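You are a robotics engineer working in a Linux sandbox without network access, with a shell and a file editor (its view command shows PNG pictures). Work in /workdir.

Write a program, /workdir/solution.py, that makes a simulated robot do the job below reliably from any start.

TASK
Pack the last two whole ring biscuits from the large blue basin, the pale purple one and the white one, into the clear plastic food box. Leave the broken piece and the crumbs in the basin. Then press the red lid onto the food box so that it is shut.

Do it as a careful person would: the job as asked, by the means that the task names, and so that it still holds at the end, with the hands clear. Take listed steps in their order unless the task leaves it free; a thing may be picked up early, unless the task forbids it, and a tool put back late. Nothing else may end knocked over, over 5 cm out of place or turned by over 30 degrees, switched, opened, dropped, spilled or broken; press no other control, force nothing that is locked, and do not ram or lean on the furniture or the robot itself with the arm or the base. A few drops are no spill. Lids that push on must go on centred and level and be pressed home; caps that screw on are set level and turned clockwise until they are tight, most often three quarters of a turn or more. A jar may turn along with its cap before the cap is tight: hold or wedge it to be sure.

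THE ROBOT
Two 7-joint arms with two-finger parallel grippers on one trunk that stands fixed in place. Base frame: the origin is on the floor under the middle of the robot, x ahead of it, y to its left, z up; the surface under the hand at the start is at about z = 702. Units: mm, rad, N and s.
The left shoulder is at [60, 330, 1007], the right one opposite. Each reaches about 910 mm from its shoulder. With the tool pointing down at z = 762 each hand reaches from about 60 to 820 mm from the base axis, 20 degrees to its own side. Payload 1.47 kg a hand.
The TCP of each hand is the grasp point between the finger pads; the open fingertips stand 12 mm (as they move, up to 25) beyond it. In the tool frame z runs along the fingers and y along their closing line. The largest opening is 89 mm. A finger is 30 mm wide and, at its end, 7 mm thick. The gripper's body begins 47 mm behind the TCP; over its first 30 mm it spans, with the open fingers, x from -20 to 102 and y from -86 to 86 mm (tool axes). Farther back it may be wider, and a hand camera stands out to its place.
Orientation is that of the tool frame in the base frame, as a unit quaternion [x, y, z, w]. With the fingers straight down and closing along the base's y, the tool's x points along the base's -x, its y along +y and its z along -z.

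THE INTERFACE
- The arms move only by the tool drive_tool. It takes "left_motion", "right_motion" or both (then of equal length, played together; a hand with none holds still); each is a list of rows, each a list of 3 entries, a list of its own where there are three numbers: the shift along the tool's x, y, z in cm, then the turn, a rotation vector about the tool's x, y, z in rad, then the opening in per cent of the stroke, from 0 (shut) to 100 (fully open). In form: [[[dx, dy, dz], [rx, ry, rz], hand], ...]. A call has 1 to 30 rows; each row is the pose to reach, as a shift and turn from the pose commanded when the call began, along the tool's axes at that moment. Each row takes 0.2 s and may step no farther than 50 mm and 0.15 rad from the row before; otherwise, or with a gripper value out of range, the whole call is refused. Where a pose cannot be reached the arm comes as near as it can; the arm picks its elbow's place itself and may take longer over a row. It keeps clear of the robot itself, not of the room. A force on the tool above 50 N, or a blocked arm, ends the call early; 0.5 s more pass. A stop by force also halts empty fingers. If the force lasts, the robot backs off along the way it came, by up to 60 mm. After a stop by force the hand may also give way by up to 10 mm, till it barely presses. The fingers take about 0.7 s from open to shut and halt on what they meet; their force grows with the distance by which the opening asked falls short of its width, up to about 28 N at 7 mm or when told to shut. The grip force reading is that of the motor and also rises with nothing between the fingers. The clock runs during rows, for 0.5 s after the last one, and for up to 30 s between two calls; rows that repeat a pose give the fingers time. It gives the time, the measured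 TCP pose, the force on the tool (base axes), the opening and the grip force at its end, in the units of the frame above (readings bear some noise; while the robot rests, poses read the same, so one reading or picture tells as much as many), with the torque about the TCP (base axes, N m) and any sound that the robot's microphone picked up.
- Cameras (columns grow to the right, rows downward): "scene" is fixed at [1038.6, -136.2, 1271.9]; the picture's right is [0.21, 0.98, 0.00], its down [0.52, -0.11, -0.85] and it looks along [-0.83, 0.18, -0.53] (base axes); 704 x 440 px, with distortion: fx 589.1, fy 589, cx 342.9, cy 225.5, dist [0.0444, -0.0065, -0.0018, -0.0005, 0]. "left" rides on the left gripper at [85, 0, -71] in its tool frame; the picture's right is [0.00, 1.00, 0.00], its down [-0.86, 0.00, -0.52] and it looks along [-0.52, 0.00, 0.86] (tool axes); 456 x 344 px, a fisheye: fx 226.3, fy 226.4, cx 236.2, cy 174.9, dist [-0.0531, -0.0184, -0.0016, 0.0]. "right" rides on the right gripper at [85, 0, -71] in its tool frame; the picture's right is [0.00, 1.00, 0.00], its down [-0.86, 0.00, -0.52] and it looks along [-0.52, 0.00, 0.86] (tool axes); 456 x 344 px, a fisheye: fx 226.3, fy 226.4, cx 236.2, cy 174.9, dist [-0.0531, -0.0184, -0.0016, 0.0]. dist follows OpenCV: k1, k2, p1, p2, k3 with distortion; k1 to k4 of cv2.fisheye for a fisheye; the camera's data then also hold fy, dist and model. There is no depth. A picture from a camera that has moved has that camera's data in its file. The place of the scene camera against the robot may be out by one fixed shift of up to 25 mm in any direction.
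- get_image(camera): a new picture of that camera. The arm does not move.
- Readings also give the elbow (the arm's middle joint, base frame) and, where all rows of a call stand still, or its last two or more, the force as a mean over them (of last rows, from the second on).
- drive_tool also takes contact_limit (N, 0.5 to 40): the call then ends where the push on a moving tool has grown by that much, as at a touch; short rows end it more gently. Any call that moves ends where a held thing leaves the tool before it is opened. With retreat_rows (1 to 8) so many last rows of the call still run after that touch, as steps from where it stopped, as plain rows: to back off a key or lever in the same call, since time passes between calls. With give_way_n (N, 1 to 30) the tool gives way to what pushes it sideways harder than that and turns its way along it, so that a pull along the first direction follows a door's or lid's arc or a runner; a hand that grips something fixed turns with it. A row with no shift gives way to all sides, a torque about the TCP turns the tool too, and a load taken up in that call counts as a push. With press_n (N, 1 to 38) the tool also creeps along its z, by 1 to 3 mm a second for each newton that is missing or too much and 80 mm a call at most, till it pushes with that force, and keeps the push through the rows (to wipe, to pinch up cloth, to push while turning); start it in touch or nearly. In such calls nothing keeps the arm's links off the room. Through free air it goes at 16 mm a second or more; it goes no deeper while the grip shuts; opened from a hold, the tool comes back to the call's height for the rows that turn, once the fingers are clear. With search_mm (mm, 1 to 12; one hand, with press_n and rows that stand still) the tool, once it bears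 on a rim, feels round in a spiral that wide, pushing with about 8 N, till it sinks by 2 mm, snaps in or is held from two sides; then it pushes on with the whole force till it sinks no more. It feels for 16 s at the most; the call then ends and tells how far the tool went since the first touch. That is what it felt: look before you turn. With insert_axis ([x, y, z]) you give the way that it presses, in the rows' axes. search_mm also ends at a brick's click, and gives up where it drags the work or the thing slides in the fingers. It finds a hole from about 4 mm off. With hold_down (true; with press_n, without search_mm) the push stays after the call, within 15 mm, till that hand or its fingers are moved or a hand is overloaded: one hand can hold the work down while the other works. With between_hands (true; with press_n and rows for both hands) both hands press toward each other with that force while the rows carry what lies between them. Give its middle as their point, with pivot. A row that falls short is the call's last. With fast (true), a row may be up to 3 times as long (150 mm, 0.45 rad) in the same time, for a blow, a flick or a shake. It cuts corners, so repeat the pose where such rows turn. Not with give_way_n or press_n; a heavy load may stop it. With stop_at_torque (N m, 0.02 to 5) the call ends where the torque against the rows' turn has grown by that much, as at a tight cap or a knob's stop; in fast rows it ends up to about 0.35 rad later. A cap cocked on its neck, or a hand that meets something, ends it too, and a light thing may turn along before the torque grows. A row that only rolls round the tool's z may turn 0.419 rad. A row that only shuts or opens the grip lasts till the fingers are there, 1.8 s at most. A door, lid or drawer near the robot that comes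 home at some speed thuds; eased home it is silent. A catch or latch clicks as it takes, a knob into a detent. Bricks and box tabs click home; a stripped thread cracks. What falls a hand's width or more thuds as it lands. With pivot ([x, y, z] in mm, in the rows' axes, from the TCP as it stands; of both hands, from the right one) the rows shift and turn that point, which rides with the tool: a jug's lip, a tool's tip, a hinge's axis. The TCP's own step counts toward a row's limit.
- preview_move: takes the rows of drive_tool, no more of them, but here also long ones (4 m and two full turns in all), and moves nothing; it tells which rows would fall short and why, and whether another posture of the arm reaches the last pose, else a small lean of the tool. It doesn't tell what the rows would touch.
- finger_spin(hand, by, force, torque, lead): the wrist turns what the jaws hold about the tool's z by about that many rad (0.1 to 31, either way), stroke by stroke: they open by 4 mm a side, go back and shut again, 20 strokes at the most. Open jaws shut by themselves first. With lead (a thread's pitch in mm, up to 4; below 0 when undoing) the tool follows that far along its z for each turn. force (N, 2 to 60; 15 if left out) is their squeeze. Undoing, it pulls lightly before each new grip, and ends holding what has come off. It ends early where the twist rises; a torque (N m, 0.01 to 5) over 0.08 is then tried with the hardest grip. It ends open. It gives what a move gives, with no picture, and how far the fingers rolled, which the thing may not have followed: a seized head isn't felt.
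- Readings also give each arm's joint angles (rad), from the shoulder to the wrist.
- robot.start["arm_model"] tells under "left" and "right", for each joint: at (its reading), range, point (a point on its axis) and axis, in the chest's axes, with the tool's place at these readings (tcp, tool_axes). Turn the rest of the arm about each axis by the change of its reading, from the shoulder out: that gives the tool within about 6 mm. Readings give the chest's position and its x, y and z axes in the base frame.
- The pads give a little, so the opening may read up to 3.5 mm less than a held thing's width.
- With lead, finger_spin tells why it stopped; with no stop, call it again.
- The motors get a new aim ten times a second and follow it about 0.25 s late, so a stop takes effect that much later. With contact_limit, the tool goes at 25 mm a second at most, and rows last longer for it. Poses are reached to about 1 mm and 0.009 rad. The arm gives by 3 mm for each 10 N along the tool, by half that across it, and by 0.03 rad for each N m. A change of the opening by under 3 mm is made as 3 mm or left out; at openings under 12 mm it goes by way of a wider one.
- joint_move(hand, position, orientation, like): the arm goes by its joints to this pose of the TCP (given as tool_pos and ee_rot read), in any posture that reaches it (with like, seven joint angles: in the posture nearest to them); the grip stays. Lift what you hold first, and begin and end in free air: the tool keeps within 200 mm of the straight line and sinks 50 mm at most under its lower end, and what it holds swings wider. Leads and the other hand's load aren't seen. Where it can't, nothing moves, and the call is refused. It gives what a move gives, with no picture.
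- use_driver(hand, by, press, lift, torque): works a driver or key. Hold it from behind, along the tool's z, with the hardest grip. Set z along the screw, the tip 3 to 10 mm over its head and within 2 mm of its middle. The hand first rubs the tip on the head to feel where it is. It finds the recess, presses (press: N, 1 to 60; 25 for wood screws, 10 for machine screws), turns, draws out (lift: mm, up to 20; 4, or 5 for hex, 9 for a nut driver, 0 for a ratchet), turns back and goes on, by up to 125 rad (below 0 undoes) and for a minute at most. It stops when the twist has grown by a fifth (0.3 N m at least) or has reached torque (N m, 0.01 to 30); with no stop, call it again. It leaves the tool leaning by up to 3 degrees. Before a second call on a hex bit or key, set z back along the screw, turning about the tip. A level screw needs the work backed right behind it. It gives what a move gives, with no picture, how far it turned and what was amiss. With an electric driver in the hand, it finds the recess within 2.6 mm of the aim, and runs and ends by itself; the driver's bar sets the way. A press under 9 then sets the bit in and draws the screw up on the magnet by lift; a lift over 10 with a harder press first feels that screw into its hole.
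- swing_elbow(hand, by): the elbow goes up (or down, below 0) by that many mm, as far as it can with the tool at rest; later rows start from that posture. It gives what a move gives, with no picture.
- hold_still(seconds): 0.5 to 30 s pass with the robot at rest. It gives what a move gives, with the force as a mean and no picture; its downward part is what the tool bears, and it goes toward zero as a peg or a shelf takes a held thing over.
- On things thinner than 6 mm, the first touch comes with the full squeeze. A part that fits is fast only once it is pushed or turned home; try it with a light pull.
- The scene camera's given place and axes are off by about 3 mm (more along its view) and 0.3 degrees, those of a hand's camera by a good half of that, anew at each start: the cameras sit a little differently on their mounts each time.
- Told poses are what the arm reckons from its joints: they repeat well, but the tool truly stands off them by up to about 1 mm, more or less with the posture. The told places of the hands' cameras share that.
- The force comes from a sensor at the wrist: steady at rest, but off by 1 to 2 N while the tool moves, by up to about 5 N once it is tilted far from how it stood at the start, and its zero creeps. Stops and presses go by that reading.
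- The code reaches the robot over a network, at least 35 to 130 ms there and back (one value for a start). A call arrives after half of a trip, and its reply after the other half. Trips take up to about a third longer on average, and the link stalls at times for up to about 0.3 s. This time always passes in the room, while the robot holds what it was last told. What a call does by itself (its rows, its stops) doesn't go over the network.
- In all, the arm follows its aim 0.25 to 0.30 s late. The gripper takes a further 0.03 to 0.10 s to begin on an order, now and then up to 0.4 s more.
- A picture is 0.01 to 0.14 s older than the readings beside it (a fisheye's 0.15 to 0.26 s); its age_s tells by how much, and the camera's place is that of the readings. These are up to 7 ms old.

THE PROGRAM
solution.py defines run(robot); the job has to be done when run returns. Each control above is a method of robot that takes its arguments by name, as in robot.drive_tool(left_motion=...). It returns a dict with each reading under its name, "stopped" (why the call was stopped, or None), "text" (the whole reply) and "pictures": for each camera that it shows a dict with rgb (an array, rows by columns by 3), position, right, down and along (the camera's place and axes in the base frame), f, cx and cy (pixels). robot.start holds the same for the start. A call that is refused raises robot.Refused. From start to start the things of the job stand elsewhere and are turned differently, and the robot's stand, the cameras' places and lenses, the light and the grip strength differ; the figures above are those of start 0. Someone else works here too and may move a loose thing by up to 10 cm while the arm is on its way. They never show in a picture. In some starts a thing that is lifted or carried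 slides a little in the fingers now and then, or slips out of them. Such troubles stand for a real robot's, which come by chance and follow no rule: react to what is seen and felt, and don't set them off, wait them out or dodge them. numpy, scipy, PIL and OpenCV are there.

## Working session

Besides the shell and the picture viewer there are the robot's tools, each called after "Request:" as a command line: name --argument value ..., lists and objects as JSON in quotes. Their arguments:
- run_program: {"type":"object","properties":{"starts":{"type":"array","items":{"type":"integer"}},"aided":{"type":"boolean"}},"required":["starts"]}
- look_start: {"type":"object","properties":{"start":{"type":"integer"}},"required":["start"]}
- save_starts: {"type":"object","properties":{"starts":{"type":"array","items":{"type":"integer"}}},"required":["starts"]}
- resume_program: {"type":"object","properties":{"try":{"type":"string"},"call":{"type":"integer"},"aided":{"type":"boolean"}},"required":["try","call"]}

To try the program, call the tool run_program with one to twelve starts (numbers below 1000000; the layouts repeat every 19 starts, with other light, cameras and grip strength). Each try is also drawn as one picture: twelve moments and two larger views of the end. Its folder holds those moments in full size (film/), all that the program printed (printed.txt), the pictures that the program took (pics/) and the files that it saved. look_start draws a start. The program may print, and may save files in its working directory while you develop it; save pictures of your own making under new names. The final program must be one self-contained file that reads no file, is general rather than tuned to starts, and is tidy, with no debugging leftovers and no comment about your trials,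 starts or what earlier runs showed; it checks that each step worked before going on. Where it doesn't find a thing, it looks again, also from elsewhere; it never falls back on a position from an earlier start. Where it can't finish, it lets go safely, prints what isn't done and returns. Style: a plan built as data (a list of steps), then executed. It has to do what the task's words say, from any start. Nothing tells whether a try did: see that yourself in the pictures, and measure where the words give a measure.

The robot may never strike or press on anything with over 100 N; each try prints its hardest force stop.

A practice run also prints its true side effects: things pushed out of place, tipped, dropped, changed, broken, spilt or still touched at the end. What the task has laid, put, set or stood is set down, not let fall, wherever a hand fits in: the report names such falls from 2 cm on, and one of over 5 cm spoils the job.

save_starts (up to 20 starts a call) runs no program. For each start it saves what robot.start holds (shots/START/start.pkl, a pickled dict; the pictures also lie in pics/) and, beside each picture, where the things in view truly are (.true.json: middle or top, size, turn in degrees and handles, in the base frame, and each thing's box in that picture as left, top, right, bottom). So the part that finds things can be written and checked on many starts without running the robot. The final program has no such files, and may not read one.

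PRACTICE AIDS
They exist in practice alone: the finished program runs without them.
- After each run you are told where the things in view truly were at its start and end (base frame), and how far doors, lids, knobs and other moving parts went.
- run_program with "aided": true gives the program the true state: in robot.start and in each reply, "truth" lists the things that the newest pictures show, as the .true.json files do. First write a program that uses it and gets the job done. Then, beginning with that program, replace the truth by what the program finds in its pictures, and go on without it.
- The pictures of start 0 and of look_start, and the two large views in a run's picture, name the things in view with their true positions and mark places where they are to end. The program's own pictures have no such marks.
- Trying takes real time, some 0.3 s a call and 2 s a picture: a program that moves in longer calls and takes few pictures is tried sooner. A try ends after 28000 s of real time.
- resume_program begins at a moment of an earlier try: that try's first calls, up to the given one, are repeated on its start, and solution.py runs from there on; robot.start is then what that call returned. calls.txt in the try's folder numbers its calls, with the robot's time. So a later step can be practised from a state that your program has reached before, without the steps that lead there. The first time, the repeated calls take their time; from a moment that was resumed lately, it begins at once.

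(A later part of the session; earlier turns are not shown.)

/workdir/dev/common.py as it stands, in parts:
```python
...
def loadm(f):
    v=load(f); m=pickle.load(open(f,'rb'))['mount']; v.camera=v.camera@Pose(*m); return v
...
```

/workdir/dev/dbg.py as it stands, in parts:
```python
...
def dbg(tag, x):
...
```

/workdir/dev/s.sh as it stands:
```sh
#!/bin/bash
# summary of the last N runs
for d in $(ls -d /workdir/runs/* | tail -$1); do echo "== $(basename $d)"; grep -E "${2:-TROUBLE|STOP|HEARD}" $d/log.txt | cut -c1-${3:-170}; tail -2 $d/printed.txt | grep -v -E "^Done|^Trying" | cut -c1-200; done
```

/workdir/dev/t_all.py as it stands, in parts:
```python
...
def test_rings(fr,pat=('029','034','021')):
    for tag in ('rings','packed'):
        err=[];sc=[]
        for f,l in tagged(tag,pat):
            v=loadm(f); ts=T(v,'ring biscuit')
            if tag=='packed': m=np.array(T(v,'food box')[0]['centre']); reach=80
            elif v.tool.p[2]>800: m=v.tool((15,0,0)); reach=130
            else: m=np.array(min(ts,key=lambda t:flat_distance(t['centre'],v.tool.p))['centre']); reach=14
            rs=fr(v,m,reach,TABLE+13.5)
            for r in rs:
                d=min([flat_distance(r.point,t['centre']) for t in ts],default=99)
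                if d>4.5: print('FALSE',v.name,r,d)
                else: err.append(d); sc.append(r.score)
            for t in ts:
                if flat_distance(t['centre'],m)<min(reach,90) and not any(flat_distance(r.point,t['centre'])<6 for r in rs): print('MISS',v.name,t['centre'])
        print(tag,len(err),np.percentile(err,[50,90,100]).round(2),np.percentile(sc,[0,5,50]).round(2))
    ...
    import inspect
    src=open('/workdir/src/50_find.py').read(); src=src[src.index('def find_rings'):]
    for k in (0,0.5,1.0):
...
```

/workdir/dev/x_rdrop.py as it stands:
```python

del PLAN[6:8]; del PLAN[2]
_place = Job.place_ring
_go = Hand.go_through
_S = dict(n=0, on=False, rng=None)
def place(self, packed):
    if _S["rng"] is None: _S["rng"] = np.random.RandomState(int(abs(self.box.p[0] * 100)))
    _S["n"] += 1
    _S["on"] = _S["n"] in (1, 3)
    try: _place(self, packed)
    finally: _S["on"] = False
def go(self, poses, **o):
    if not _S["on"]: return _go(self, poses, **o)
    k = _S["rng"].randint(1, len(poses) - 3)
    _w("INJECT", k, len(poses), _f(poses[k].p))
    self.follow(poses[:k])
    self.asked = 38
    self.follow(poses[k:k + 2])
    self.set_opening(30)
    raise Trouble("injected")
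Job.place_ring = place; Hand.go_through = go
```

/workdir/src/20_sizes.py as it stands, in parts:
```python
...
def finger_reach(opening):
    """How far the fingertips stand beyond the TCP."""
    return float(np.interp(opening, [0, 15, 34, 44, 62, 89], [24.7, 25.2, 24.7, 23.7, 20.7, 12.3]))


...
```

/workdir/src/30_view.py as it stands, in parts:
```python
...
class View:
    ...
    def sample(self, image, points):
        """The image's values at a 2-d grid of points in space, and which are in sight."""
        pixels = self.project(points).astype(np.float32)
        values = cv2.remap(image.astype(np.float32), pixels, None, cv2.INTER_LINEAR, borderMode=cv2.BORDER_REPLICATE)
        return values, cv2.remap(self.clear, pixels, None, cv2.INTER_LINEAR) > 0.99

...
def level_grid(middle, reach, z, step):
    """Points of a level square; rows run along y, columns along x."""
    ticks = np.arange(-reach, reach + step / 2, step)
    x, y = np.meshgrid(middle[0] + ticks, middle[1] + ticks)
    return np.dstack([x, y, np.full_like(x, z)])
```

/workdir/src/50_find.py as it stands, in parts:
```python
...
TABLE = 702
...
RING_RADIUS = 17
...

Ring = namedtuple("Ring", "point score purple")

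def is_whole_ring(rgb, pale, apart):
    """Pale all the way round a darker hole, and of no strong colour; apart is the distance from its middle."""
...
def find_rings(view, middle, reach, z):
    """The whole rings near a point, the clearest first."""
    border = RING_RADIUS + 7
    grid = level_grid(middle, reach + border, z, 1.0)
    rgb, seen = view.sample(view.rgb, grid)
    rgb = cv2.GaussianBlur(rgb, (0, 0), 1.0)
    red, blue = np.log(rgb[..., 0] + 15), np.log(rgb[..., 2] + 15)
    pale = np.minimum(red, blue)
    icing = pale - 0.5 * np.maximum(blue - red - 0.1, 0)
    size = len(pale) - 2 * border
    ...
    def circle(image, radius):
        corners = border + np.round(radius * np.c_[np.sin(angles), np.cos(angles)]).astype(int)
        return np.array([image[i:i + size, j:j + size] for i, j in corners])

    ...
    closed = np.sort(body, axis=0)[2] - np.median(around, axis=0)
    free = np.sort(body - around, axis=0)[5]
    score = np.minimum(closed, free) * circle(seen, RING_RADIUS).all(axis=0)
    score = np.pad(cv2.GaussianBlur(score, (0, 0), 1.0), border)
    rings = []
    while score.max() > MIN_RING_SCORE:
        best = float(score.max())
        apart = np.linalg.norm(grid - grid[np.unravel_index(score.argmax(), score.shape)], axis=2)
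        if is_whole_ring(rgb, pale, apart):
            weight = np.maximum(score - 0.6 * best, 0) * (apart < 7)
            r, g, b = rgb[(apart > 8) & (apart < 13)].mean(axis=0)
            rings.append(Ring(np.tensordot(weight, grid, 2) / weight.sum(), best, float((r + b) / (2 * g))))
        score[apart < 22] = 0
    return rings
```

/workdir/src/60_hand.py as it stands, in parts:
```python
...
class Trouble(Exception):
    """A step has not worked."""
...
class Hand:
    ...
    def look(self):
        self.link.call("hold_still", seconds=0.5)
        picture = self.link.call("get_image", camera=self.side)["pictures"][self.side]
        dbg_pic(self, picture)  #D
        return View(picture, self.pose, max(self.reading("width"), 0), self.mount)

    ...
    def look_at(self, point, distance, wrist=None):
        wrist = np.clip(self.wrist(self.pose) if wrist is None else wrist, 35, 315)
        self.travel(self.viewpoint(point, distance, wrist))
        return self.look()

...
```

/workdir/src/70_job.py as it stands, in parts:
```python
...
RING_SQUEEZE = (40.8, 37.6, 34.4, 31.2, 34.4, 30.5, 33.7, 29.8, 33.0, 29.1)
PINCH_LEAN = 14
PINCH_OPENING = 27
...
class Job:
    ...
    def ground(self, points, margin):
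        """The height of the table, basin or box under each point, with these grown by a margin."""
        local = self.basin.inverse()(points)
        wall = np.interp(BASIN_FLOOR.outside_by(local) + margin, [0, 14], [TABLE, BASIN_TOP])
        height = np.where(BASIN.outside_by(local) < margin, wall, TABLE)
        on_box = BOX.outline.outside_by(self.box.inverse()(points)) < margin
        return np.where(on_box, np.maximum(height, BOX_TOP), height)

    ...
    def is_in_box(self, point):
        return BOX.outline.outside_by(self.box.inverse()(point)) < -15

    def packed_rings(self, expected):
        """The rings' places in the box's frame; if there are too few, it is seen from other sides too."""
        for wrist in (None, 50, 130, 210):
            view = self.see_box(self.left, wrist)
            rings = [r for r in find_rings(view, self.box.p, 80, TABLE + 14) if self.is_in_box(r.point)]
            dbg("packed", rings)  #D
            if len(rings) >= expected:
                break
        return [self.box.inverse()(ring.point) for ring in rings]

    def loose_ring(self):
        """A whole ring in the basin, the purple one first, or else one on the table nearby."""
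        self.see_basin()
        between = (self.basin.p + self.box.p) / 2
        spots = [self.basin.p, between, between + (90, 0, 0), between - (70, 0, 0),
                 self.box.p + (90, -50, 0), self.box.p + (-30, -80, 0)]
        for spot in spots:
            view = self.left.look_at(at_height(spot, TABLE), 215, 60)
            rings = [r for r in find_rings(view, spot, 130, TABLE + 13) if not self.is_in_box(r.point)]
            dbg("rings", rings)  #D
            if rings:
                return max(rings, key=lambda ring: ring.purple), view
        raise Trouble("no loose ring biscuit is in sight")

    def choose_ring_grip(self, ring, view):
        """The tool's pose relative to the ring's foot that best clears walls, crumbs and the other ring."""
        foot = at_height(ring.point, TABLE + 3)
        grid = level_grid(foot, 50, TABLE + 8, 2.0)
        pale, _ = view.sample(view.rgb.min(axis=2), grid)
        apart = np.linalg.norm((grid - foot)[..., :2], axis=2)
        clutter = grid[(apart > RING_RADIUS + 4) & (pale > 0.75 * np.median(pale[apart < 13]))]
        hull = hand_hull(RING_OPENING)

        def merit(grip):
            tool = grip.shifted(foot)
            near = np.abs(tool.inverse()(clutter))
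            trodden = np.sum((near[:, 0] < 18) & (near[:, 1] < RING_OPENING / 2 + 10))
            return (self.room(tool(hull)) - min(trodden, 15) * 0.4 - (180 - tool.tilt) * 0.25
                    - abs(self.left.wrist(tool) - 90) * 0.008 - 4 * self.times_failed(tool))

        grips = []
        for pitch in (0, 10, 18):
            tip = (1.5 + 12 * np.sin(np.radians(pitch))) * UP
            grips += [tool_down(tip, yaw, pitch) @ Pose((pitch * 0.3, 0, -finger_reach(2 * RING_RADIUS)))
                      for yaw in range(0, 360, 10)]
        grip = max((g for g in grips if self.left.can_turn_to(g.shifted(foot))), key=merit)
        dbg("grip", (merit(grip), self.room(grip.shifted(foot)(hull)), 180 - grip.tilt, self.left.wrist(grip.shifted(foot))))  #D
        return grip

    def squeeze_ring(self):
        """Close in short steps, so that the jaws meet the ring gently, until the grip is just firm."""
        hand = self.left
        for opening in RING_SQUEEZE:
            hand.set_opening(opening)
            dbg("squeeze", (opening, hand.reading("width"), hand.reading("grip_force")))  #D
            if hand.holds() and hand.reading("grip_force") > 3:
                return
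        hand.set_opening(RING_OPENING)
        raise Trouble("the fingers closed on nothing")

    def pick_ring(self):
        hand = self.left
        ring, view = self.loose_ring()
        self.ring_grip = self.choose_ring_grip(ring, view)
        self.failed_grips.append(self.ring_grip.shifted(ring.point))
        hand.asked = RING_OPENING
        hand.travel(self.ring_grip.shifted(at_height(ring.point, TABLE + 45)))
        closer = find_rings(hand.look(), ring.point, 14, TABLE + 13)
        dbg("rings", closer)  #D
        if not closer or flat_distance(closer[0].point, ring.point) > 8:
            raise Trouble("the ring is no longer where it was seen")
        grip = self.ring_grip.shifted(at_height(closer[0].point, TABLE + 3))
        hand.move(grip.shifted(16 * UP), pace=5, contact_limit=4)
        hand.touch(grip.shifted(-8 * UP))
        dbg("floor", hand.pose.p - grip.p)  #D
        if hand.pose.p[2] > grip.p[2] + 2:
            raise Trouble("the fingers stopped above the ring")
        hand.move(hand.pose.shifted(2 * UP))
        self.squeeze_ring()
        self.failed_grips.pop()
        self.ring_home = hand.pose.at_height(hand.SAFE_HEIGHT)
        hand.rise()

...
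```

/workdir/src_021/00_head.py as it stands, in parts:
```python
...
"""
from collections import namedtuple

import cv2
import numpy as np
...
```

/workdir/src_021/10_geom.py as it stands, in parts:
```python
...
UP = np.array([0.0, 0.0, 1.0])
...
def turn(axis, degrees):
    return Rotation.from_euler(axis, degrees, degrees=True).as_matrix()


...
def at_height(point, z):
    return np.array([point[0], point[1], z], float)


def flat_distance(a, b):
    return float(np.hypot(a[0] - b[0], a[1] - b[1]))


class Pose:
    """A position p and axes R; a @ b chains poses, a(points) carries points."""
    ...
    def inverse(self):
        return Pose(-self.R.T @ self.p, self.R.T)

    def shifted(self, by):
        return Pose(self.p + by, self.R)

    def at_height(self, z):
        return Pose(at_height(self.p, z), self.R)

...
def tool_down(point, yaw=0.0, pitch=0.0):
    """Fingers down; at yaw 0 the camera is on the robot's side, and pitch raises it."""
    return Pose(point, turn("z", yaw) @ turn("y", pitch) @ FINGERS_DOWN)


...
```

```bash
cd /workdir && dev/s.sh 6 "INJECT|MOVED|TROUBLE [^i]|HEARD| grip " 100
```

```text
== 039_start1
30 grip [2.7] [6.0] [10.0] [192.7]
42 INJECT 8 15 [517.9 104.5 829.9]
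48 MOVED ring biscuit [595 210 712] -90.0 -> [636 72 709] -179.0 t 180
54 grip [5.5] [8.0] [10.0] [85.2]
69 MOVED ring biscuit [535 200 711] -90.0 -> [474 39 810] -67.0 t 0
77 MOVED ring biscuit [474 39 810] -67.0 -> [473 40 712] -67.0 t 0
92 grip [7.8] [8.0] [0.0] [114.2]
104 INJECT 2 8 [564.2 58.6 830.1]
106 HEARD thud
110 MOVED ring biscuit [636 72 709] -179.0 -> [687 72 718] -172.0 t 164
113 MOVED ring biscuit [687 72 718] -172.0 -> [692 72 715] -172.0 t 180
122 grip [6.1] [8.0] [0.0] [172.2]
137 MOVED ring biscuit [692 72 715] -172.0 -> [427 35 811] 131.0 t 180
145 MOVED ring biscuit [427 35 811] 131.0 -> [428 35 713] 132.0 t 180
== 039_start12
30 grip [1.5] [2.0] [0.0] [27.6]
42 INJECT 2 12 [583.4 123.2 830.1]
44 HEARD thud
48 MOVED ring biscuit [595 160 712] -90.0 -> [589 142 712] -96.0 t 0
54 grip [3.1] [8.0] [18.0] [139.4]
58 TROUBLE the ring is no longer where it was seen
68 grip [-0.8] [8.0] [18.0] [129.4]
72 TROUBLE the ring is no longer where it was seen
82 grip [-4.8] [8.0] [18.0] [129.4]
86 TROUBLE the ring is no longer where it was seen
96 grip [-5.1] [4.0] [18.0] [169.5]
111 MOVED ring biscuit [589 142 712] -96.0 -> [529 -33 808] -167.0 t 0
119 MOVED ring biscuit [529 -33 808] -167.0 -> [529 -31 713] -167.0 t 0
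128 grip [5.5] [8.0] [10.0] [90.6]
140 INJECT 2 7 [513.9 80.9 830.1]
146 MOVED ring biscuit [535 150 711] -90.0 -> [502 116 711] -47.0 t 0
152 grip [-20.0] [-20.0] [0.0] [85.8]
156 TROUBLE the ring is no longer where it was seen
166 grip [-20.3] [-20.0] [0.0] [126.0]
170 TROUBLE the ring is no longer where it was seen
180 grip [-20.4] [-20.0] [0.0] [46.0]
182 TROUBLE stopped in row 10 (left hand): the force on the tool changed by as much as was asked; th
192 grip [-20.6] [-20.0] [0.0] [166.0]
194 TROUBLE stopped in row 10 (left hand): the force on the tool changed by as much as was asked; th
204 grip [-20.9] [-20.0] [0.0] [206.0]
206 TROUBLE stopped in row 12 (left hand): the force on the tool changed by as much as was asked; th
Not done: pack the second ring biscuit
== 039_start17
30 grip [2.6] [6.0] [10.0] [199.3]
42 INJECT 5 10 [498.9 24.2 829.9]
48 MOVED ring biscuit [545 160 712] -90.0 -> [531 76 709] 98.0 t 0
55 grip [5.5] [8.0] [10.0] [92.7]
70 MOVED ring biscuit [485 150 711] -90.0 -> [473 -58 808] -108.0 t 0
78 MOVED ring biscuit [473 -58 808] -108.0 -> [473 -57 712] -109.0 t 0
102 TROUBLE no loose ring biscuit is in sight
126 TROUBLE no loose ring biscuit is in sight
150 TROUBLE no loose ring biscuit is in sight
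174 TROUBLE no loose ring biscuit is in sight
198 TROUBLE no loose ring biscuit is in sight
222 TROUBLE no loose ring biscuit is in sight
Not done: pack the second ring biscuit
== 039_start5
30 grip [2.7] [6.0] [10.0] [187.4]
42 INJECT 5 10 [576.6 146.8 829.9]
48 MOVED ring biscuit [595 260 712] -90.0 -> [598 150 709] 63.0 t 180
54 grip [5.5] [8.0] [10.0] [89.3]
71 MOVED ring biscuit [535 250 711] -90.0 -> [568 75 808] -45.0 t 0
79 MOVED ring biscuit [568 75 808] -45.0 -> [567 75 712] -45.0 t 0
91 grip [-14.1] [-4.0] [10.0] [288.7]
94 TROUBLE stopped in row 10 (left hand): the force on the tool changed by as much as was asked; the
108 grip [-17.7] [-4.0] [10.0] [288.7]
111 TROUBLE stopped in row 9 (left hand): the force on the tool changed by as much as was asked; the
125 grip [-22.1] [-4.0] [10.0] [288.7]
128 TROUBLE stopped in row 9 (left hand): the force on the tool changed by as much as was asked; the
132 MOVED icing crumb [495 265 707] -92.0 -> [493 262 707] -89.0 t 0
142 grip [-26.0] [-20.0] [0.0] [88.5]
144 TROUBLE stopped in row 9 (left hand): the force on the tool changed by as much as was asked; the
157 grip [-26.1] [-4.0] [10.0] [288.7]
160 TROUBLE stopped in row 10 (left hand): the force on the tool changed by as much as was asked; th
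164 MOVED large serving basin [550 260 743] -90.0 -> [543 266 743] -85.0 t 0
164 MOVED icing crumb [493 262 707] -89.0 -> [489 267 707] -87.0 t 0
164 MOVED icing crumb [480 288 707] -92.0 -> [470 287 707] -86.0 t 0
164 MOVED broken biscuit [498 292 709] -92.0 -> [490 295 709] -87.0 t 1
164 MOVED icing crumb [486 309 708] -92.0 -> [475 309 708] -86.0 t 0
174 grip [-16.1] [-6.0] [0.0] [108.6]
178 TROUBLE the ring is no longer where it was seen
Not done: pack the second ring biscuit
== 039_start7
30 grip [1.6] [2.0] [0.0] [42.5]
42 INJECT 3 10 [562.7 139.7 829.9]
48 MOVED ring biscuit [595 210 712] -90.0 -> [568 167 712] -64.0 t 0
54 grip [-0.1] [0.0] [0.0] [107.6]
58 TROUBLE the ring is no longer where it was seen
68 grip [-1.6] [0.0] [0.0] [287.6]
84 MOVED ring biscuit [568 167 712] -64.0 -> [506 19 811] -72.0 t 1
92 MOVED ring biscuit [506 19 811] -72.0 -> [507 18 713] -72.0 t 0
102 grip [5.5] [8.0] [10.0] [85.0]
114 INJECT 2 8 [508.9 142.9 830.3]
116 HEARD thud
120 MOVED ring biscuit [535 200 711] -90.0 -> [512 166 711] -83.0 t 0
126 grip [-7.1] [-4.0] [10.0] [109.6]
130 TROUBLE the ring is no longer where it was seen
140 grip [-11.5] [-4.0] [10.0] [109.6]
144 TROUBLE the ring is no longer where it was seen
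154 grip [-15.1] [-4.0] [10.0] [109.6]
158 TROUBLE the ring is no longer where it was seen
168 grip [-20.3] [-20.0] [0.0] [49.8]
170 TROUBLE stopped in row 9 (left hand): the force on the tool changed by as much as was asked; the
180 grip [-19.5] [-4.0] [10.0] [109.6]
184 TROUBLE the ring is no longer where it was seen
Not done: pack the second ring biscuit
== 039_start9
30 grip [1.6] [2.0] [0.0] [36.8]
42 INJECT 5 11 [578.3 171.2 830.1]
48 MOVED ring biscuit [645 260 712] -90.0 -> [585 217 715] 56.0 t 167
48 MOVED ring biscuit [585 250 711] -90.0 -> [584 268 711] -71.0 t 0
54 grip [1.9] [2.0] [0.0] [101.9]
58 TROUBLE the ring is no longer where it was seen
68 grip [-1.5] [0.0] [0.0] [281.9]
84 MOVED ring biscuit [585 217 715] 56.0 -> [524 100 814] 58.0 t 167
92 MOVED ring biscuit [524 100 814] 58.0 -> [523 99 713] 57.0 t 180
102 grip [5.0] [8.0] [10.0] [96.5]
116 INJECT 3 8 [530.8 185.5 830.0]
118 HEARD thud
122 MOVED ring biscuit [584 268 711] -71.0 -> [548 215 711] -80.0 t 0
128 grip [-20.0] [-20.0] [0.0] [93.1]
132 TROUBLE the ring is no longer where it was seen
142 grip [-20.3] [-20.0] [0.0] [53.1]
144 TROUBLE stopped in row 10 (left hand): the force on the tool changed by as much as was asked; th
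154 grip [-20.4] [-20.0] [0.0] [143.1]
156 TROUBLE stopped in row 10 (left hand): the force on the tool changed by as much as was asked; th
166 grip [-20.7] [-20.0] [0.0] [183.1]
168 TROUBLE stopped in row 11 (left hand): the force on the tool changed by as much as was asked; th
178 grip [-21.1] [-20.0] [0.0] [223.1]
180 TROUBLE stopped in row 10 (left hand): the force on the tool changed by as much as was asked; th
Not done: pack the second ring biscuit
```

```bash
cd /workdir && cat > dev/t9.py <<'EOF'
from dev.common import *
ims=[]
for f,z in (('runs/039_start12/v152.pkl',705),('runs/039_start12/v152.pkl',770)):
    v=loadm(f); b=T(v,'large serving basin')[0]['centre']
    g=level_grid(b,160,z,0.5); im=bgr(v.sample(v.rgb,g)[0]*1.3)
    for k in range(-140,141,20):
        for j in range(-140,141,20): cv2.circle(im,(320+2*k,320+2*j),1,(0,255,255) if k and j else (0,0,255),-1)
    ims.append(im)
for f in ['039_start12/v058','039_start7/v058','039_start7/v130','039_start17/v090']:
    ims.append(cv2.resize(bgr(loadm(f'runs/{f}.pkl').rgb[:,56:400]),(640,640)))
out(ims,3)
EOF
python3 -m dev.t9
```

```text
(no output)
```

View /workdir/dev/a.jpg

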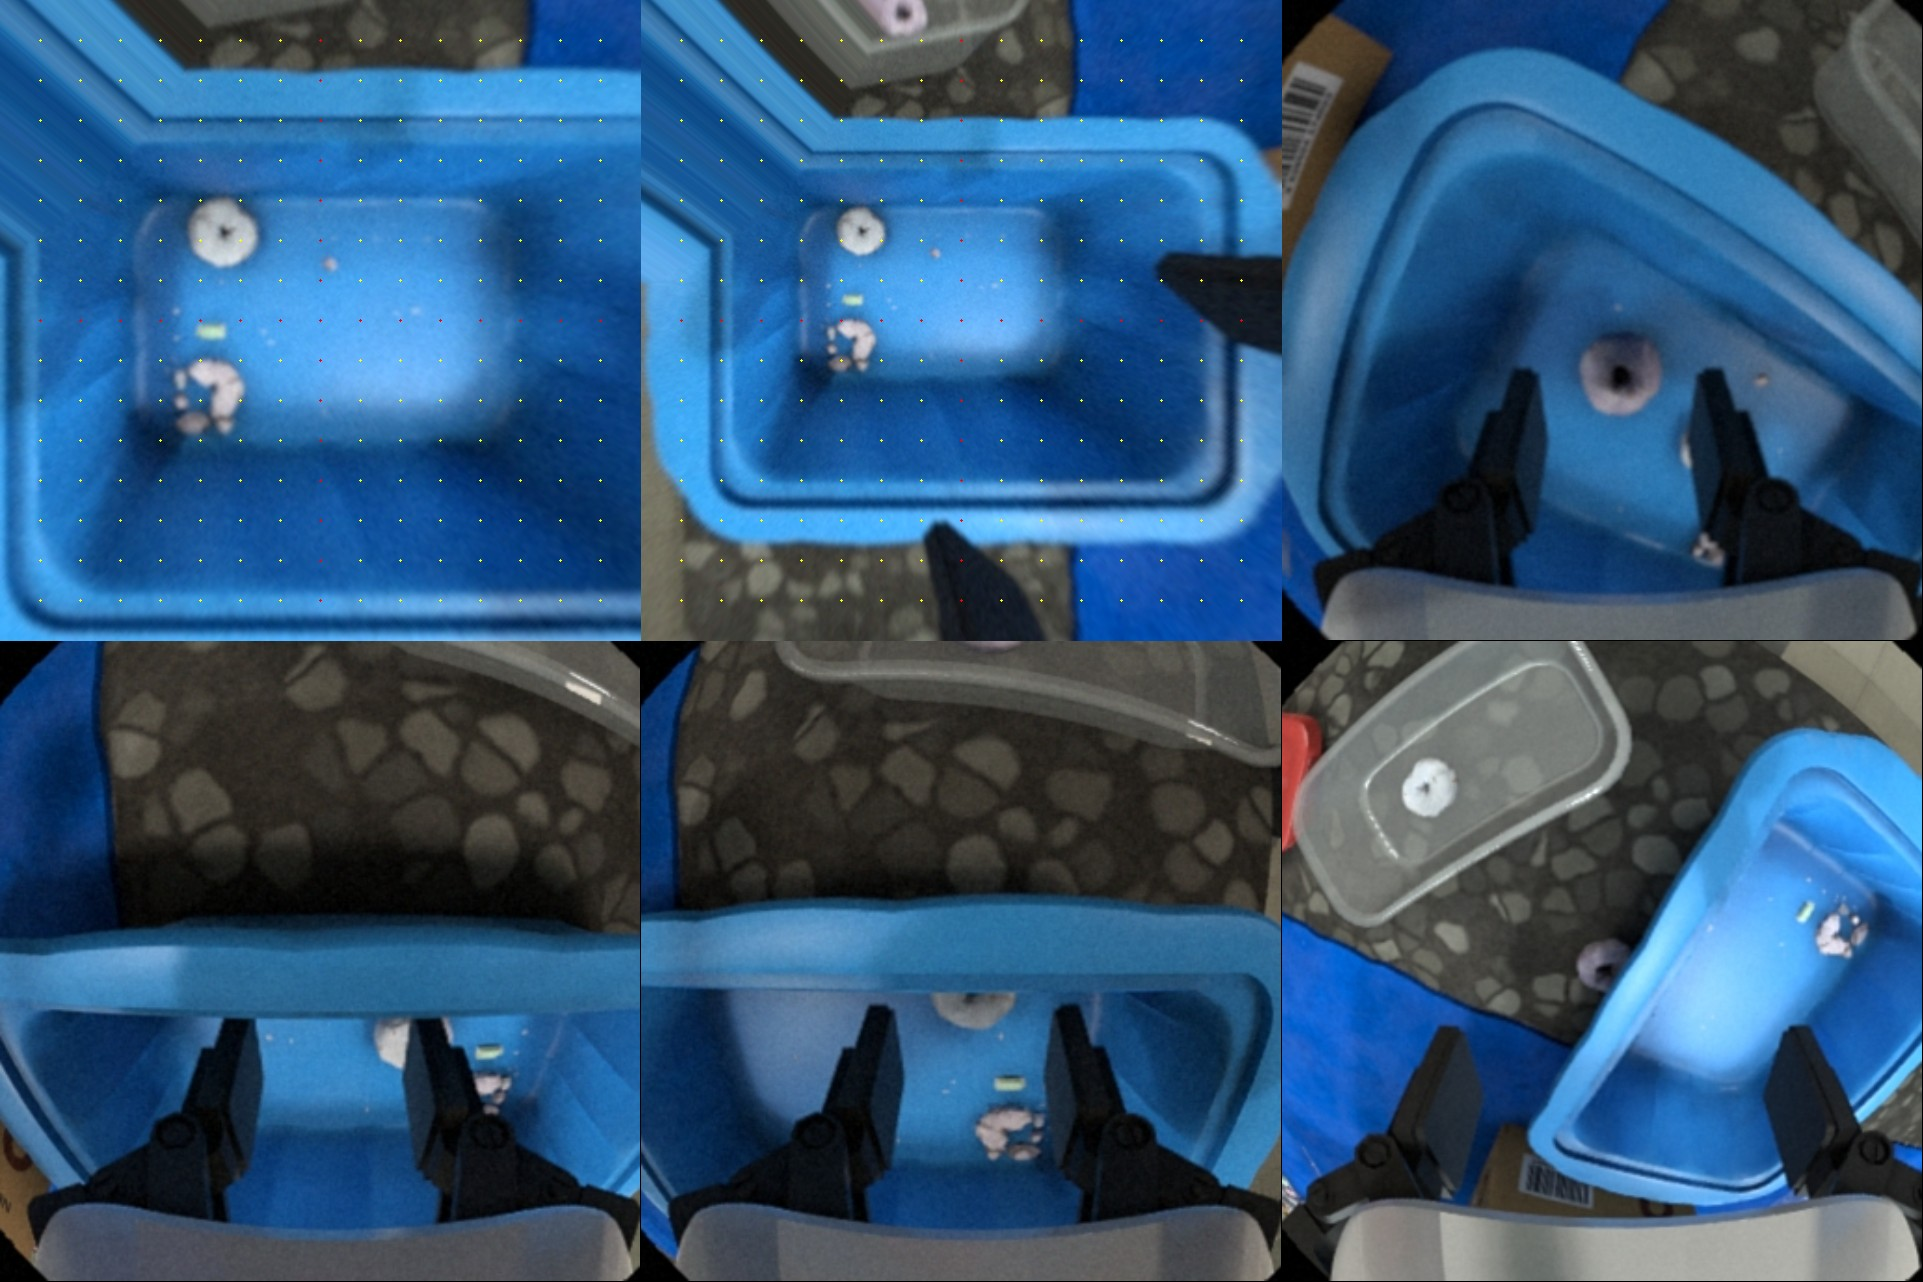

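```bash
cd /workdir && python3 - <<'EOF'
def sub(path, old, new, count=1):
    s = open(path).read()
    assert old in s, (path, old)
    open(path, "w").write(s.replace(old, new, count))
J="src/70_job.py"; F="src/50_find.py"
sub(J,'''        for pitch in (0, 10, 18):
            tip = (1.5 + 12 * np.sin(np.radians(pitch))) * UP
            grips += [tool_down(tip, yaw, pitch) @ Pose((pitch * 0.3, 0, -finger_reach(2 * RING_RADIUS)))
                      for yaw in range(0, 360, 10)]
''','''        for (pitch, off_centre), roll, yaw in product(RING_PITCHES, (0, -8, 8), range(0, 360, 10)):
            tip = tool_down((1.5 + 0.21 * pitch + 0.45 * abs(roll)) * UP, yaw, pitch) @ Pose(R=turn("x", roll))
            grips.append(tip @ Pose((off_centre, 0, -finger_reach(2 * RING_RADIUS))))
''')
sub(J,'''PINCH_LEAN = 14''','''# Pairs of the hand's pitch and how far the pads' middle is set off the ring's.
RING_PITCHES = ((0, 0), (0, 5), (10, 3), (18, 4), (28, 2))
PINCH_LEAN = 14''')
sub("src/00_head.py","from collections import namedtuple\n","from collections import namedtuple\nfrom itertools import product\n")
sub(J,'''(180 - tool.tilt) * 0.25
''','''(180 - tool.tilt) * 0.25
                    - 30 * abs(tool.R[2, 1]) - 0.2 * abs(grip.inverse()(8 * UP)[0])
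''')
sub(J,'''        closer = find_rings(hand.look(), ring.point, 14, TABLE + 13)
        dbg("rings", closer)  #D
        if not closer or flat_distance(closer[0].point, ring.point) > 8:
            raise Trouble("the ring is no longer where it was seen")
        grip = self.ring_grip.shifted(at_height(closer[0].point, TABLE + 3))
''','''        grip = self.ring_grip.shifted(at_height(self.confirm_ring(ring).point, TABLE + 3))
''')
sub(J,'''    def squeeze_ring(self):''','''    def confirm_ring(self, ring):
        """The ring as seen from just above it; it has to be there, unless a wall is in the way."""
        view = self.left.look()
        closer = find_rings(view, ring.point, 8, TABLE + 13)
        dbg("rings", closer)  #D
        if closer and flat_distance(closer[0].point, ring.point) < 6:
            return closer[0]
        sight = np.linspace(ring.point, view.camera.p, 30)
        if np.all(sight[:, 2] > self.ground(sight, RING_RADIUS)):
            raise Trouble("the ring is no longer where it was seen")
        return ring

    def squeeze_ring(self):''')
sub(F,'"point score purple")','"point score purple whole")')
sub(F,'"""The whole rings near a point, the clearest first."""','"""The pale, ring-like things near a point, the clearest first."""')
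sub(F,'''        if is_whole_ring(rgb, pale, apart):
            weight = np.maximum(score - 0.6 * best, 0) * (apart < 7)
            r, g, b = rgb[(apart > 8) & (apart < 13)].mean(axis=0)
            rings.append(Ring(np.tensordot(weight, grid, 2) / weight.sum(), best, float((r + b) / (2 * g))))
''','''        weight = np.maximum(score - 0.6 * best, 0) * (apart < 7)
        r, g, b = rgb[(apart > 8) & (apart < 13)].mean(axis=0)
        rings.append(Ring(np.tensordot(weight, grid, 2) / weight.sum(), best, float((r + b) / (2 * g + 1)),
                          is_whole_ring(rgb, pale, apart)))
''')
sub(J,"80, TABLE + 14) if self.is_in_box(r.point)]","80, TABLE + 14) if r.whole and self.is_in_box(r.point)]")
s=open(J).read()
a=s.index("        between = (self.basin.p + self.box.p) / 2"); b=s.index('            dbg("rings", rings)')
s=s[:a]+'''        between = (self.basin.p + self.box.p) / 2
        around = [between + (x, y, 0) for x, y in ((0, 0), (90, -20), (60, -120), (-50, -120))]
        looks = [(self.basin.p, wrist, self.basin.p, 130) for wrist in (60, 160)]
        for spot, wrist, middle, reach in looks + [(spot, 60, between, 220) for spot in around]:
            view = self.left.look_at(at_height(spot, TABLE), 215, wrist)
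            rings = [r for r in find_rings(view, middle, reach, TABLE + 13) if r.whole and not self.is_in_box(r.point)]
'''+s[b:]
s=s.replace("find_rings(view, ring.point, 8, TABLE + 13)","find_rings(view, ring.point, 12, TABLE + 13)").replace("ring.point) < 6:","ring.point) < 7:")
open(J,"w").write(s)
EOF
sed -i 's/rs=fr(v,m,reach,TABLE+13.5)/rs=[r for r in fr(v,m,reach,TABLE+13.5) if r.whole or reach==14]/; s/m=v.tool((15,0,0)); reach=130/m=v.tool((15,0,0)); reach=int(os.environ.get("REACH",130))/' dev/t_all.py
cat > dev/t10.py <<'EOF'
from dev.t_all import *
test_rings(find_rings,('029','034','039'))
EOF
REACH=240 python3 -m dev.t10 | cut -c1-200; dev/build.sh dev/x_rdrop.py
```

```text
FALSE /workdir/runs/039_start1/v089.pkl Ring(point=array([629.29382864,  69.64540206, 715.50000783]), score=0.6803420782089233, purple=1.0769354104995728, whole=np.True_) 7.1075217740704755
MISS /workdir/runs/039_start12/v156.pkl [502.0, 114.0, 711.0]
MISS /workdir/runs/039_start12/v170.pkl [502.0, 114.0, 711.0]
MISS /workdir/runs/039_start17/v087.pkl [531.0, 76.0, 709.0]
MISS /workdir/runs/039_start17/v090.pkl [531.0, 76.0, 709.0]
MISS /workdir/runs/039_start17/v093.pkl [531.0, 76.0, 709.0]
MISS /workdir/runs/039_start17/v114.pkl [531.0, 76.0, 709.0]
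MISS /workdir/runs/039_start17/v117.pkl [531.0, 76.0, 709.0]
MISS /workdir/runs/039_start17/v135.pkl [531.0, 76.0, 709.0]
MISS /workdir/runs/039_start17/v138.pkl [531.0, 76.0, 709.0]
MISS /workdir/runs/039_start17/v141.pkl [531.0, 76.0, 709.0]
MISS /workdir/runs/039_start17/v159.pkl [531.0, 76.0, 709.0]
MISS /workdir/runs/039_start17/v162.pkl [531.0, 76.0, 709.0]
MISS /workdir/runs/039_start17/v165.pkl [531.0, 76.0, 709.0]
MISS /workdir/runs/039_start17/v183.pkl [531.0, 76.0, 709.0]
MISS /workdir/runs/039_start17/v186.pkl [531.0, 76.0, 709.0]
MISS /workdir/runs/039_start17/v189.pkl [531.0, 76.0, 709.0]
MISS /workdir/runs/039_start17/v207.pkl [531.0, 76.0, 709.0]
MISS /workdir/runs/039_start17/v210.pkl [531.0, 76.0, 709.0]
MISS /workdir/runs/039_start17/v213.pkl [531.0, 76.0, 709.0]
MISS /workdir/runs/039_start5/v178.pkl [598.0, 150.0, 709.0]
MISS /workdir/runs/039_start7/v058.pkl [568.0, 167.0, 712.0]
MISS /workdir/runs/039_start7/v130.pkl [512.0, 166.0, 711.0]
MISS /workdir/runs/039_start7/v144.pkl [512.0, 166.0, 711.0]
MISS /workdir/runs/039_start7/v158.pkl [512.0, 166.0, 711.0]
MISS /workdir/runs/039_start7/v184.pkl [512.0, 166.0, 711.0]
MISS /workdir/runs/039_start9/v058.pkl [585.0, 217.0, 715.0]
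MISS /workdir/runs/039_start9/v132.pkl [548.0, 215.0, 711.0]
rings 215 [1.42 2.36 3.11] [0.29 0.39 0.98]
packed 112 [1.5  2.28 3.3 ] [0.28 0.34 0.46]
1182 solution.py
```

```bash
cd /workdir && wc -l src/*.py && cat dev/build.sh && cat dev/x_rdrop.py && cat src/00_head.py src/10_geom.py src/20_sizes.py src/30_view.py
```

```text
   15 src/00_head.py
   99 src/10_geom.py
   38 src/20_sizes.py
   56 src/30_view.py
   96 src/40_fit.py
  145 src/50_find.py
  180 src/60_hand.py
  453 src/70_job.py
   42 src/90_plan.py
 1124 total
#!/bin/bash
cd /workdir
if [ "$1" = final ]; then cat src/*.py | grep -v '#D$' > solution.py; else cat src/*.py dev/dbg.py $1 > solution.py; fi
python3 -m py_compile solution.py && wc -l solution.py

del PLAN[6:8]; del PLAN[2]
_place = Job.place_ring
_go = Hand.go_through
_S = dict(n=0, on=False, rng=None)
def place(self, packed):
    if _S["rng"] is None: _S["rng"] = np.random.RandomState(int(abs(self.box.p[0] * 100)))
    _S["n"] += 1
    _S["on"] = _S["n"] in (1, 3)
    try: _place(self, packed)
    finally: _S["on"] = False
def go(self, poses, **o):
    if not _S["on"]: return _go(self, poses, **o)
    k = _S["rng"].randint(1, len(poses) - 3)
    _w("INJECT", k, len(poses), _f(poses[k].p))
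    self.follow(poses[:k])
    self.asked = 38
    self.follow(poses[k:k + 2])
    self.set_opening(30)
    raise Trouble("injected")
Job.place_ring = place; Hand.go_through = go
"""Pack the two whole ring biscuits into the clear food box and press its red lid shut.

The left hand moves the biscuits. The right hand pinches the lid by its raised
rim, hooks it over the box and presses it home. Everything is found with the
hand cameras. Lengths are in mm and angles in degrees, in the base frame.
"""
from collections import namedtuple
from itertools import product

import cv2
import numpy as np
from scipy.ndimage import gaussian_filter1d
from scipy.optimize import least_squares
from scipy.spatial.transform import Rotation

# ---------------------------------------------------------------- geometry

UP = np.array([0.0, 0.0, 1.0])
FINGERS_DOWN = np.diag([-1.0, 1.0, -1.0])


def turn(axis, degrees):
    return Rotation.from_euler(axis, degrees, degrees=True).as_matrix()


def wrap(degrees, period=360.0):
    return (degrees + period / 2) % period - period / 2


def at_height(point, z):
    return np.array([point[0], point[1], z], float)


def flat_distance(a, b):
    return float(np.hypot(a[0] - b[0], a[1] - b[1]))


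class Pose:
    """A position p and axes R; a @ b chains poses, a(points) carries points."""

    def __init__(self, p=(0, 0, 0), R=None):
        self.p = np.array(p, float)
        self.R = np.eye(3) if R is None else np.array(R, float)

    def __matmul__(self, other):
        return Pose(self(other.p), self.R @ other.R)

    def __call__(self, points):
        return np.asarray(points, float) @ self.R.T + self.p

    def inverse(self):
        return Pose(-self.R.T @ self.p, self.R.T)

    def shifted(self, by):
        return Pose(self.p + by, self.R)

    def at_height(self, z):
        return Pose(at_height(self.p, z), self.R)

    def toward(self, other, share):
        twist = Rotation.from_matrix(self.R.T @ other.R).as_rotvec()
        return Pose(self.p + share * (other.p - self.p),
                    self.R @ Rotation.from_rotvec(share * twist).as_matrix())

    def angle_to(self, other):
        return float(np.degrees(Rotation.from_matrix(self.R.T @ other.R).magnitude()))

    @property
    def yaw(self):
        return float(np.degrees(np.arctan2(self.R[1, 0], self.R[0, 0])))

    @property
    def tilt(self):
        return float(np.degrees(np.arccos(np.clip(self.R[2, 2], -1, 1))))


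def level_pose(point, yaw):
    return Pose(point, turn("z", yaw))


def tool_down(point, yaw=0.0, pitch=0.0):
    """Fingers down; at yaw 0 the camera is on the robot's side, and pitch raises it."""
    return Pose(point, turn("z", yaw) @ turn("y", pitch) @ FINGERS_DOWN)


class Outline:
    """A rectangle with round corners about the origin, long along x."""

    def __init__(self, length, width, radius):
        self.half = np.array([length / 2, width / 2])
        self.radius = radius

    def outside_by(self, points):
        q = np.abs(np.asarray(points)[..., :2]) - (self.half - self.radius)
        return np.linalg.norm(np.maximum(q, 0), axis=-1) + np.minimum(q.max(-1), 0) - self.radius

    def samples(self, spacing):
        """Points along the outline (z = 0) and their outward normals."""
        a, b = self.half - self.radius
        points, normals = [], []
        for quarter in range(4):
            out, side = (a, b) if quarter % 2 == 0 else (b, a)
            straight = max(1, int(round(2 * side / spacing)))
            curved = max(1, int(round(np.pi / 2 * self.radius / spacing)))
            along = np.r_[side * (2 * (np.arange(straight) + 0.5) / straight - 1), [side] * curved]
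            angle = np.r_[np.zeros(straight), np.pi / 2 * (np.arange(curved) + 0.5) / curved]
            normal = np.c_[np.cos(angle), np.sin(angle), 0 * angle]
            point = np.c_[0 * along + out, along, 0 * along] + self.radius * normal
            axes = turn("z", 90 * quarter)
            points.append(point @ axes.T)
            normals.append(normal @ axes.T)
        return np.vstack(points), np.vstack(normals)


# ---------------------------------------------------------------- the hand and the things

CAMERA_SEAT = np.array([85.0, 0.0, -71.0])
LOOKOUTS = [(430, 370), (470, 200), (460, 50), (580, 260)]
ELBOW_UP = [0.2, -0.2, 0.0, 2.2, 0.0, 1.2, -2.5]
LENS_SPREAD = 0.98
MIN_EDGE = 0.012
MIN_RING_SCORE = 0.2
PRIOR_WEIGHT = 2.0


def finger_reach(opening):
    """How far the fingertips stand beyond the TCP."""
    return float(np.interp(opening, [0, 15, 34, 44, 62, 89], [24.7, 25.2, 24.7, 23.7, 20.7, 12.3]))


def hand_parts(opening):
    """Corner points (tool frame) of convex parts that cover the fingers and the body."""
    pad, tip = opening / 2, finger_reach(opening)
    sections = [(15, [(pad, tip), (pad + 7, tip), (pad + 10, tip - 30), (pad, tip - 30)]),
                (15, [(pad, tip - 22), (pad + 15, tip - 22), (pad + 18, tip - 50), (pad, tip - 50)]),
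                (17, [(pad + 2, tip - 40), (pad + 18, tip - 40), (pad / 2 + 28, -62), (8, -62)]),
                (8, [(pad + 10, tip - 50), (pad + 20, tip - 50), (pad + 33, tip - 64),
                     (pad + 33, -62), (pad + 10, -62)])]
    parts = [np.array([(x, side * y, z) for x in (-half, half) for y, z in corners])
             for half, corners in sections for side in (-1, 1)]
    return parts + [np.array([(x, y, z) for x in (-20, 24) for y in (-60, 0, 60) for z in (-55, -90)])]


def hand_hull(opening):
    """Points (tool frame) on the outside of the fingers, the body and the camera."""
    pad, tip = opening / 2, finger_reach(opening)
    sides = [(15, pad + 7, tip), (15, pad + 9, tip - 12), (15, pad + 15, tip - 24), (15, pad + 18, tip - 42),
             (17, pad + 18, tip - 50), (8, pad + 26, tip - 51), (10, pad + 35, tip - 60), (24, 64, -47)]
    points = [(i * x, j * y, z) for x, y, z in sides for i in (-1, 0, 1) for j in (-1, 1)]
    return np.array(points + [(x, y, -45) for x in (75, 88, 102) for y in (-18, 0, 18)], float)


# ---------------------------------------------------------------- pictures

class View:
    """A hand camera's fisheye picture, with the pixels that the hand itself hides."""

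    def __init__(self, picture, tool, opening, mount=Pose()):
        self.rgb = np.asarray(picture["rgb"], np.float32)
        axes = np.array([picture["right"], picture["down"], picture["along"]], float).T
        self.camera = Pose(picture["position"], Rotation.from_matrix(axes).as_matrix()) @ mount
        self.focal = np.array([picture["f"], picture["fy"]])
        self.centre = np.array([picture["cx"], picture["cy"]])
        self.dist = list(picture["dist"])
        self.tool = tool
        rows, cols = np.indices(self.rgb.shape[:2])
        spread = np.hypot(cols - self.centre[0], rows - self.centre[1]) / self.focal[0]
        clear = (spread < LENS_SPREAD).astype(np.uint8)
        for part in hand_parts(opening):
            pixels = np.round(self.project(tool(part))).astype(np.int32)
            cv2.fillConvexPoly(clear, cv2.convexHull(pixels), 0)
        self.clear = cv2.erode(clear, np.ones((9, 9), np.uint8)).astype(np.float32)

    def project(self, points):
        c = (np.asarray(points, float) - self.camera.p) @ self.camera.R
        radius = np.maximum(np.hypot(c[..., 0], c[..., 1]), 1e-9)
        angle = np.minimum(np.arctan2(radius, c[..., 2]), 1.4)
        bent = angle * np.polyval(self.dist[::-1] + [1.0], angle ** 2)
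        return c[..., :2] * (bent / radius)[..., None] * self.focal + self.centre

    def sample(self, image, points):
        """The image's values at a 2-d grid of points in space, and which are in sight."""
        pixels = self.project(points).astype(np.float32)
        values = cv2.remap(image.astype(np.float32), pixels, None, cv2.INTER_LINEAR, borderMode=cv2.BORDER_REPLICATE)
        return values, cv2.remap(self.clear, pixels, None, cv2.INTER_LINEAR) > 0.99

    def brightness(self):
        return (self.rgb.min(axis=2) + self.rgb.mean(axis=2)) / 250

    def redness(self):
        return np.maximum(self.rgb[..., 0] - self.rgb[..., 1:].max(axis=2), 0) / 170

    def is_red(self):
        r, g, b = np.moveaxis(cv2.GaussianBlur(self.rgb, (0, 0), 1), 2, 0)
        return (r - np.maximum(g, b) > 0.33 * (r + 20)) & (g - b < 0.3 * (r - g))

    def is_light_blue(self, green_share=0.56):
        r, g, b = np.moveaxis(cv2.GaussianBlur(self.rgb, (0, 0), 1), 2, 0)
        return (b - r > 0.3 * (b + 20)) & (g > green_share * b)


def level_grid(middle, reach, z, step):
    """Points of a level square; rows run along y, columns along x."""
    ticks = np.arange(-reach, reach + step / 2, step)
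    x, y = np.meshgrid(middle[0] + ticks, middle[1] + ticks)
    return np.dstack([x, y, np.full_like(x, z)])
```

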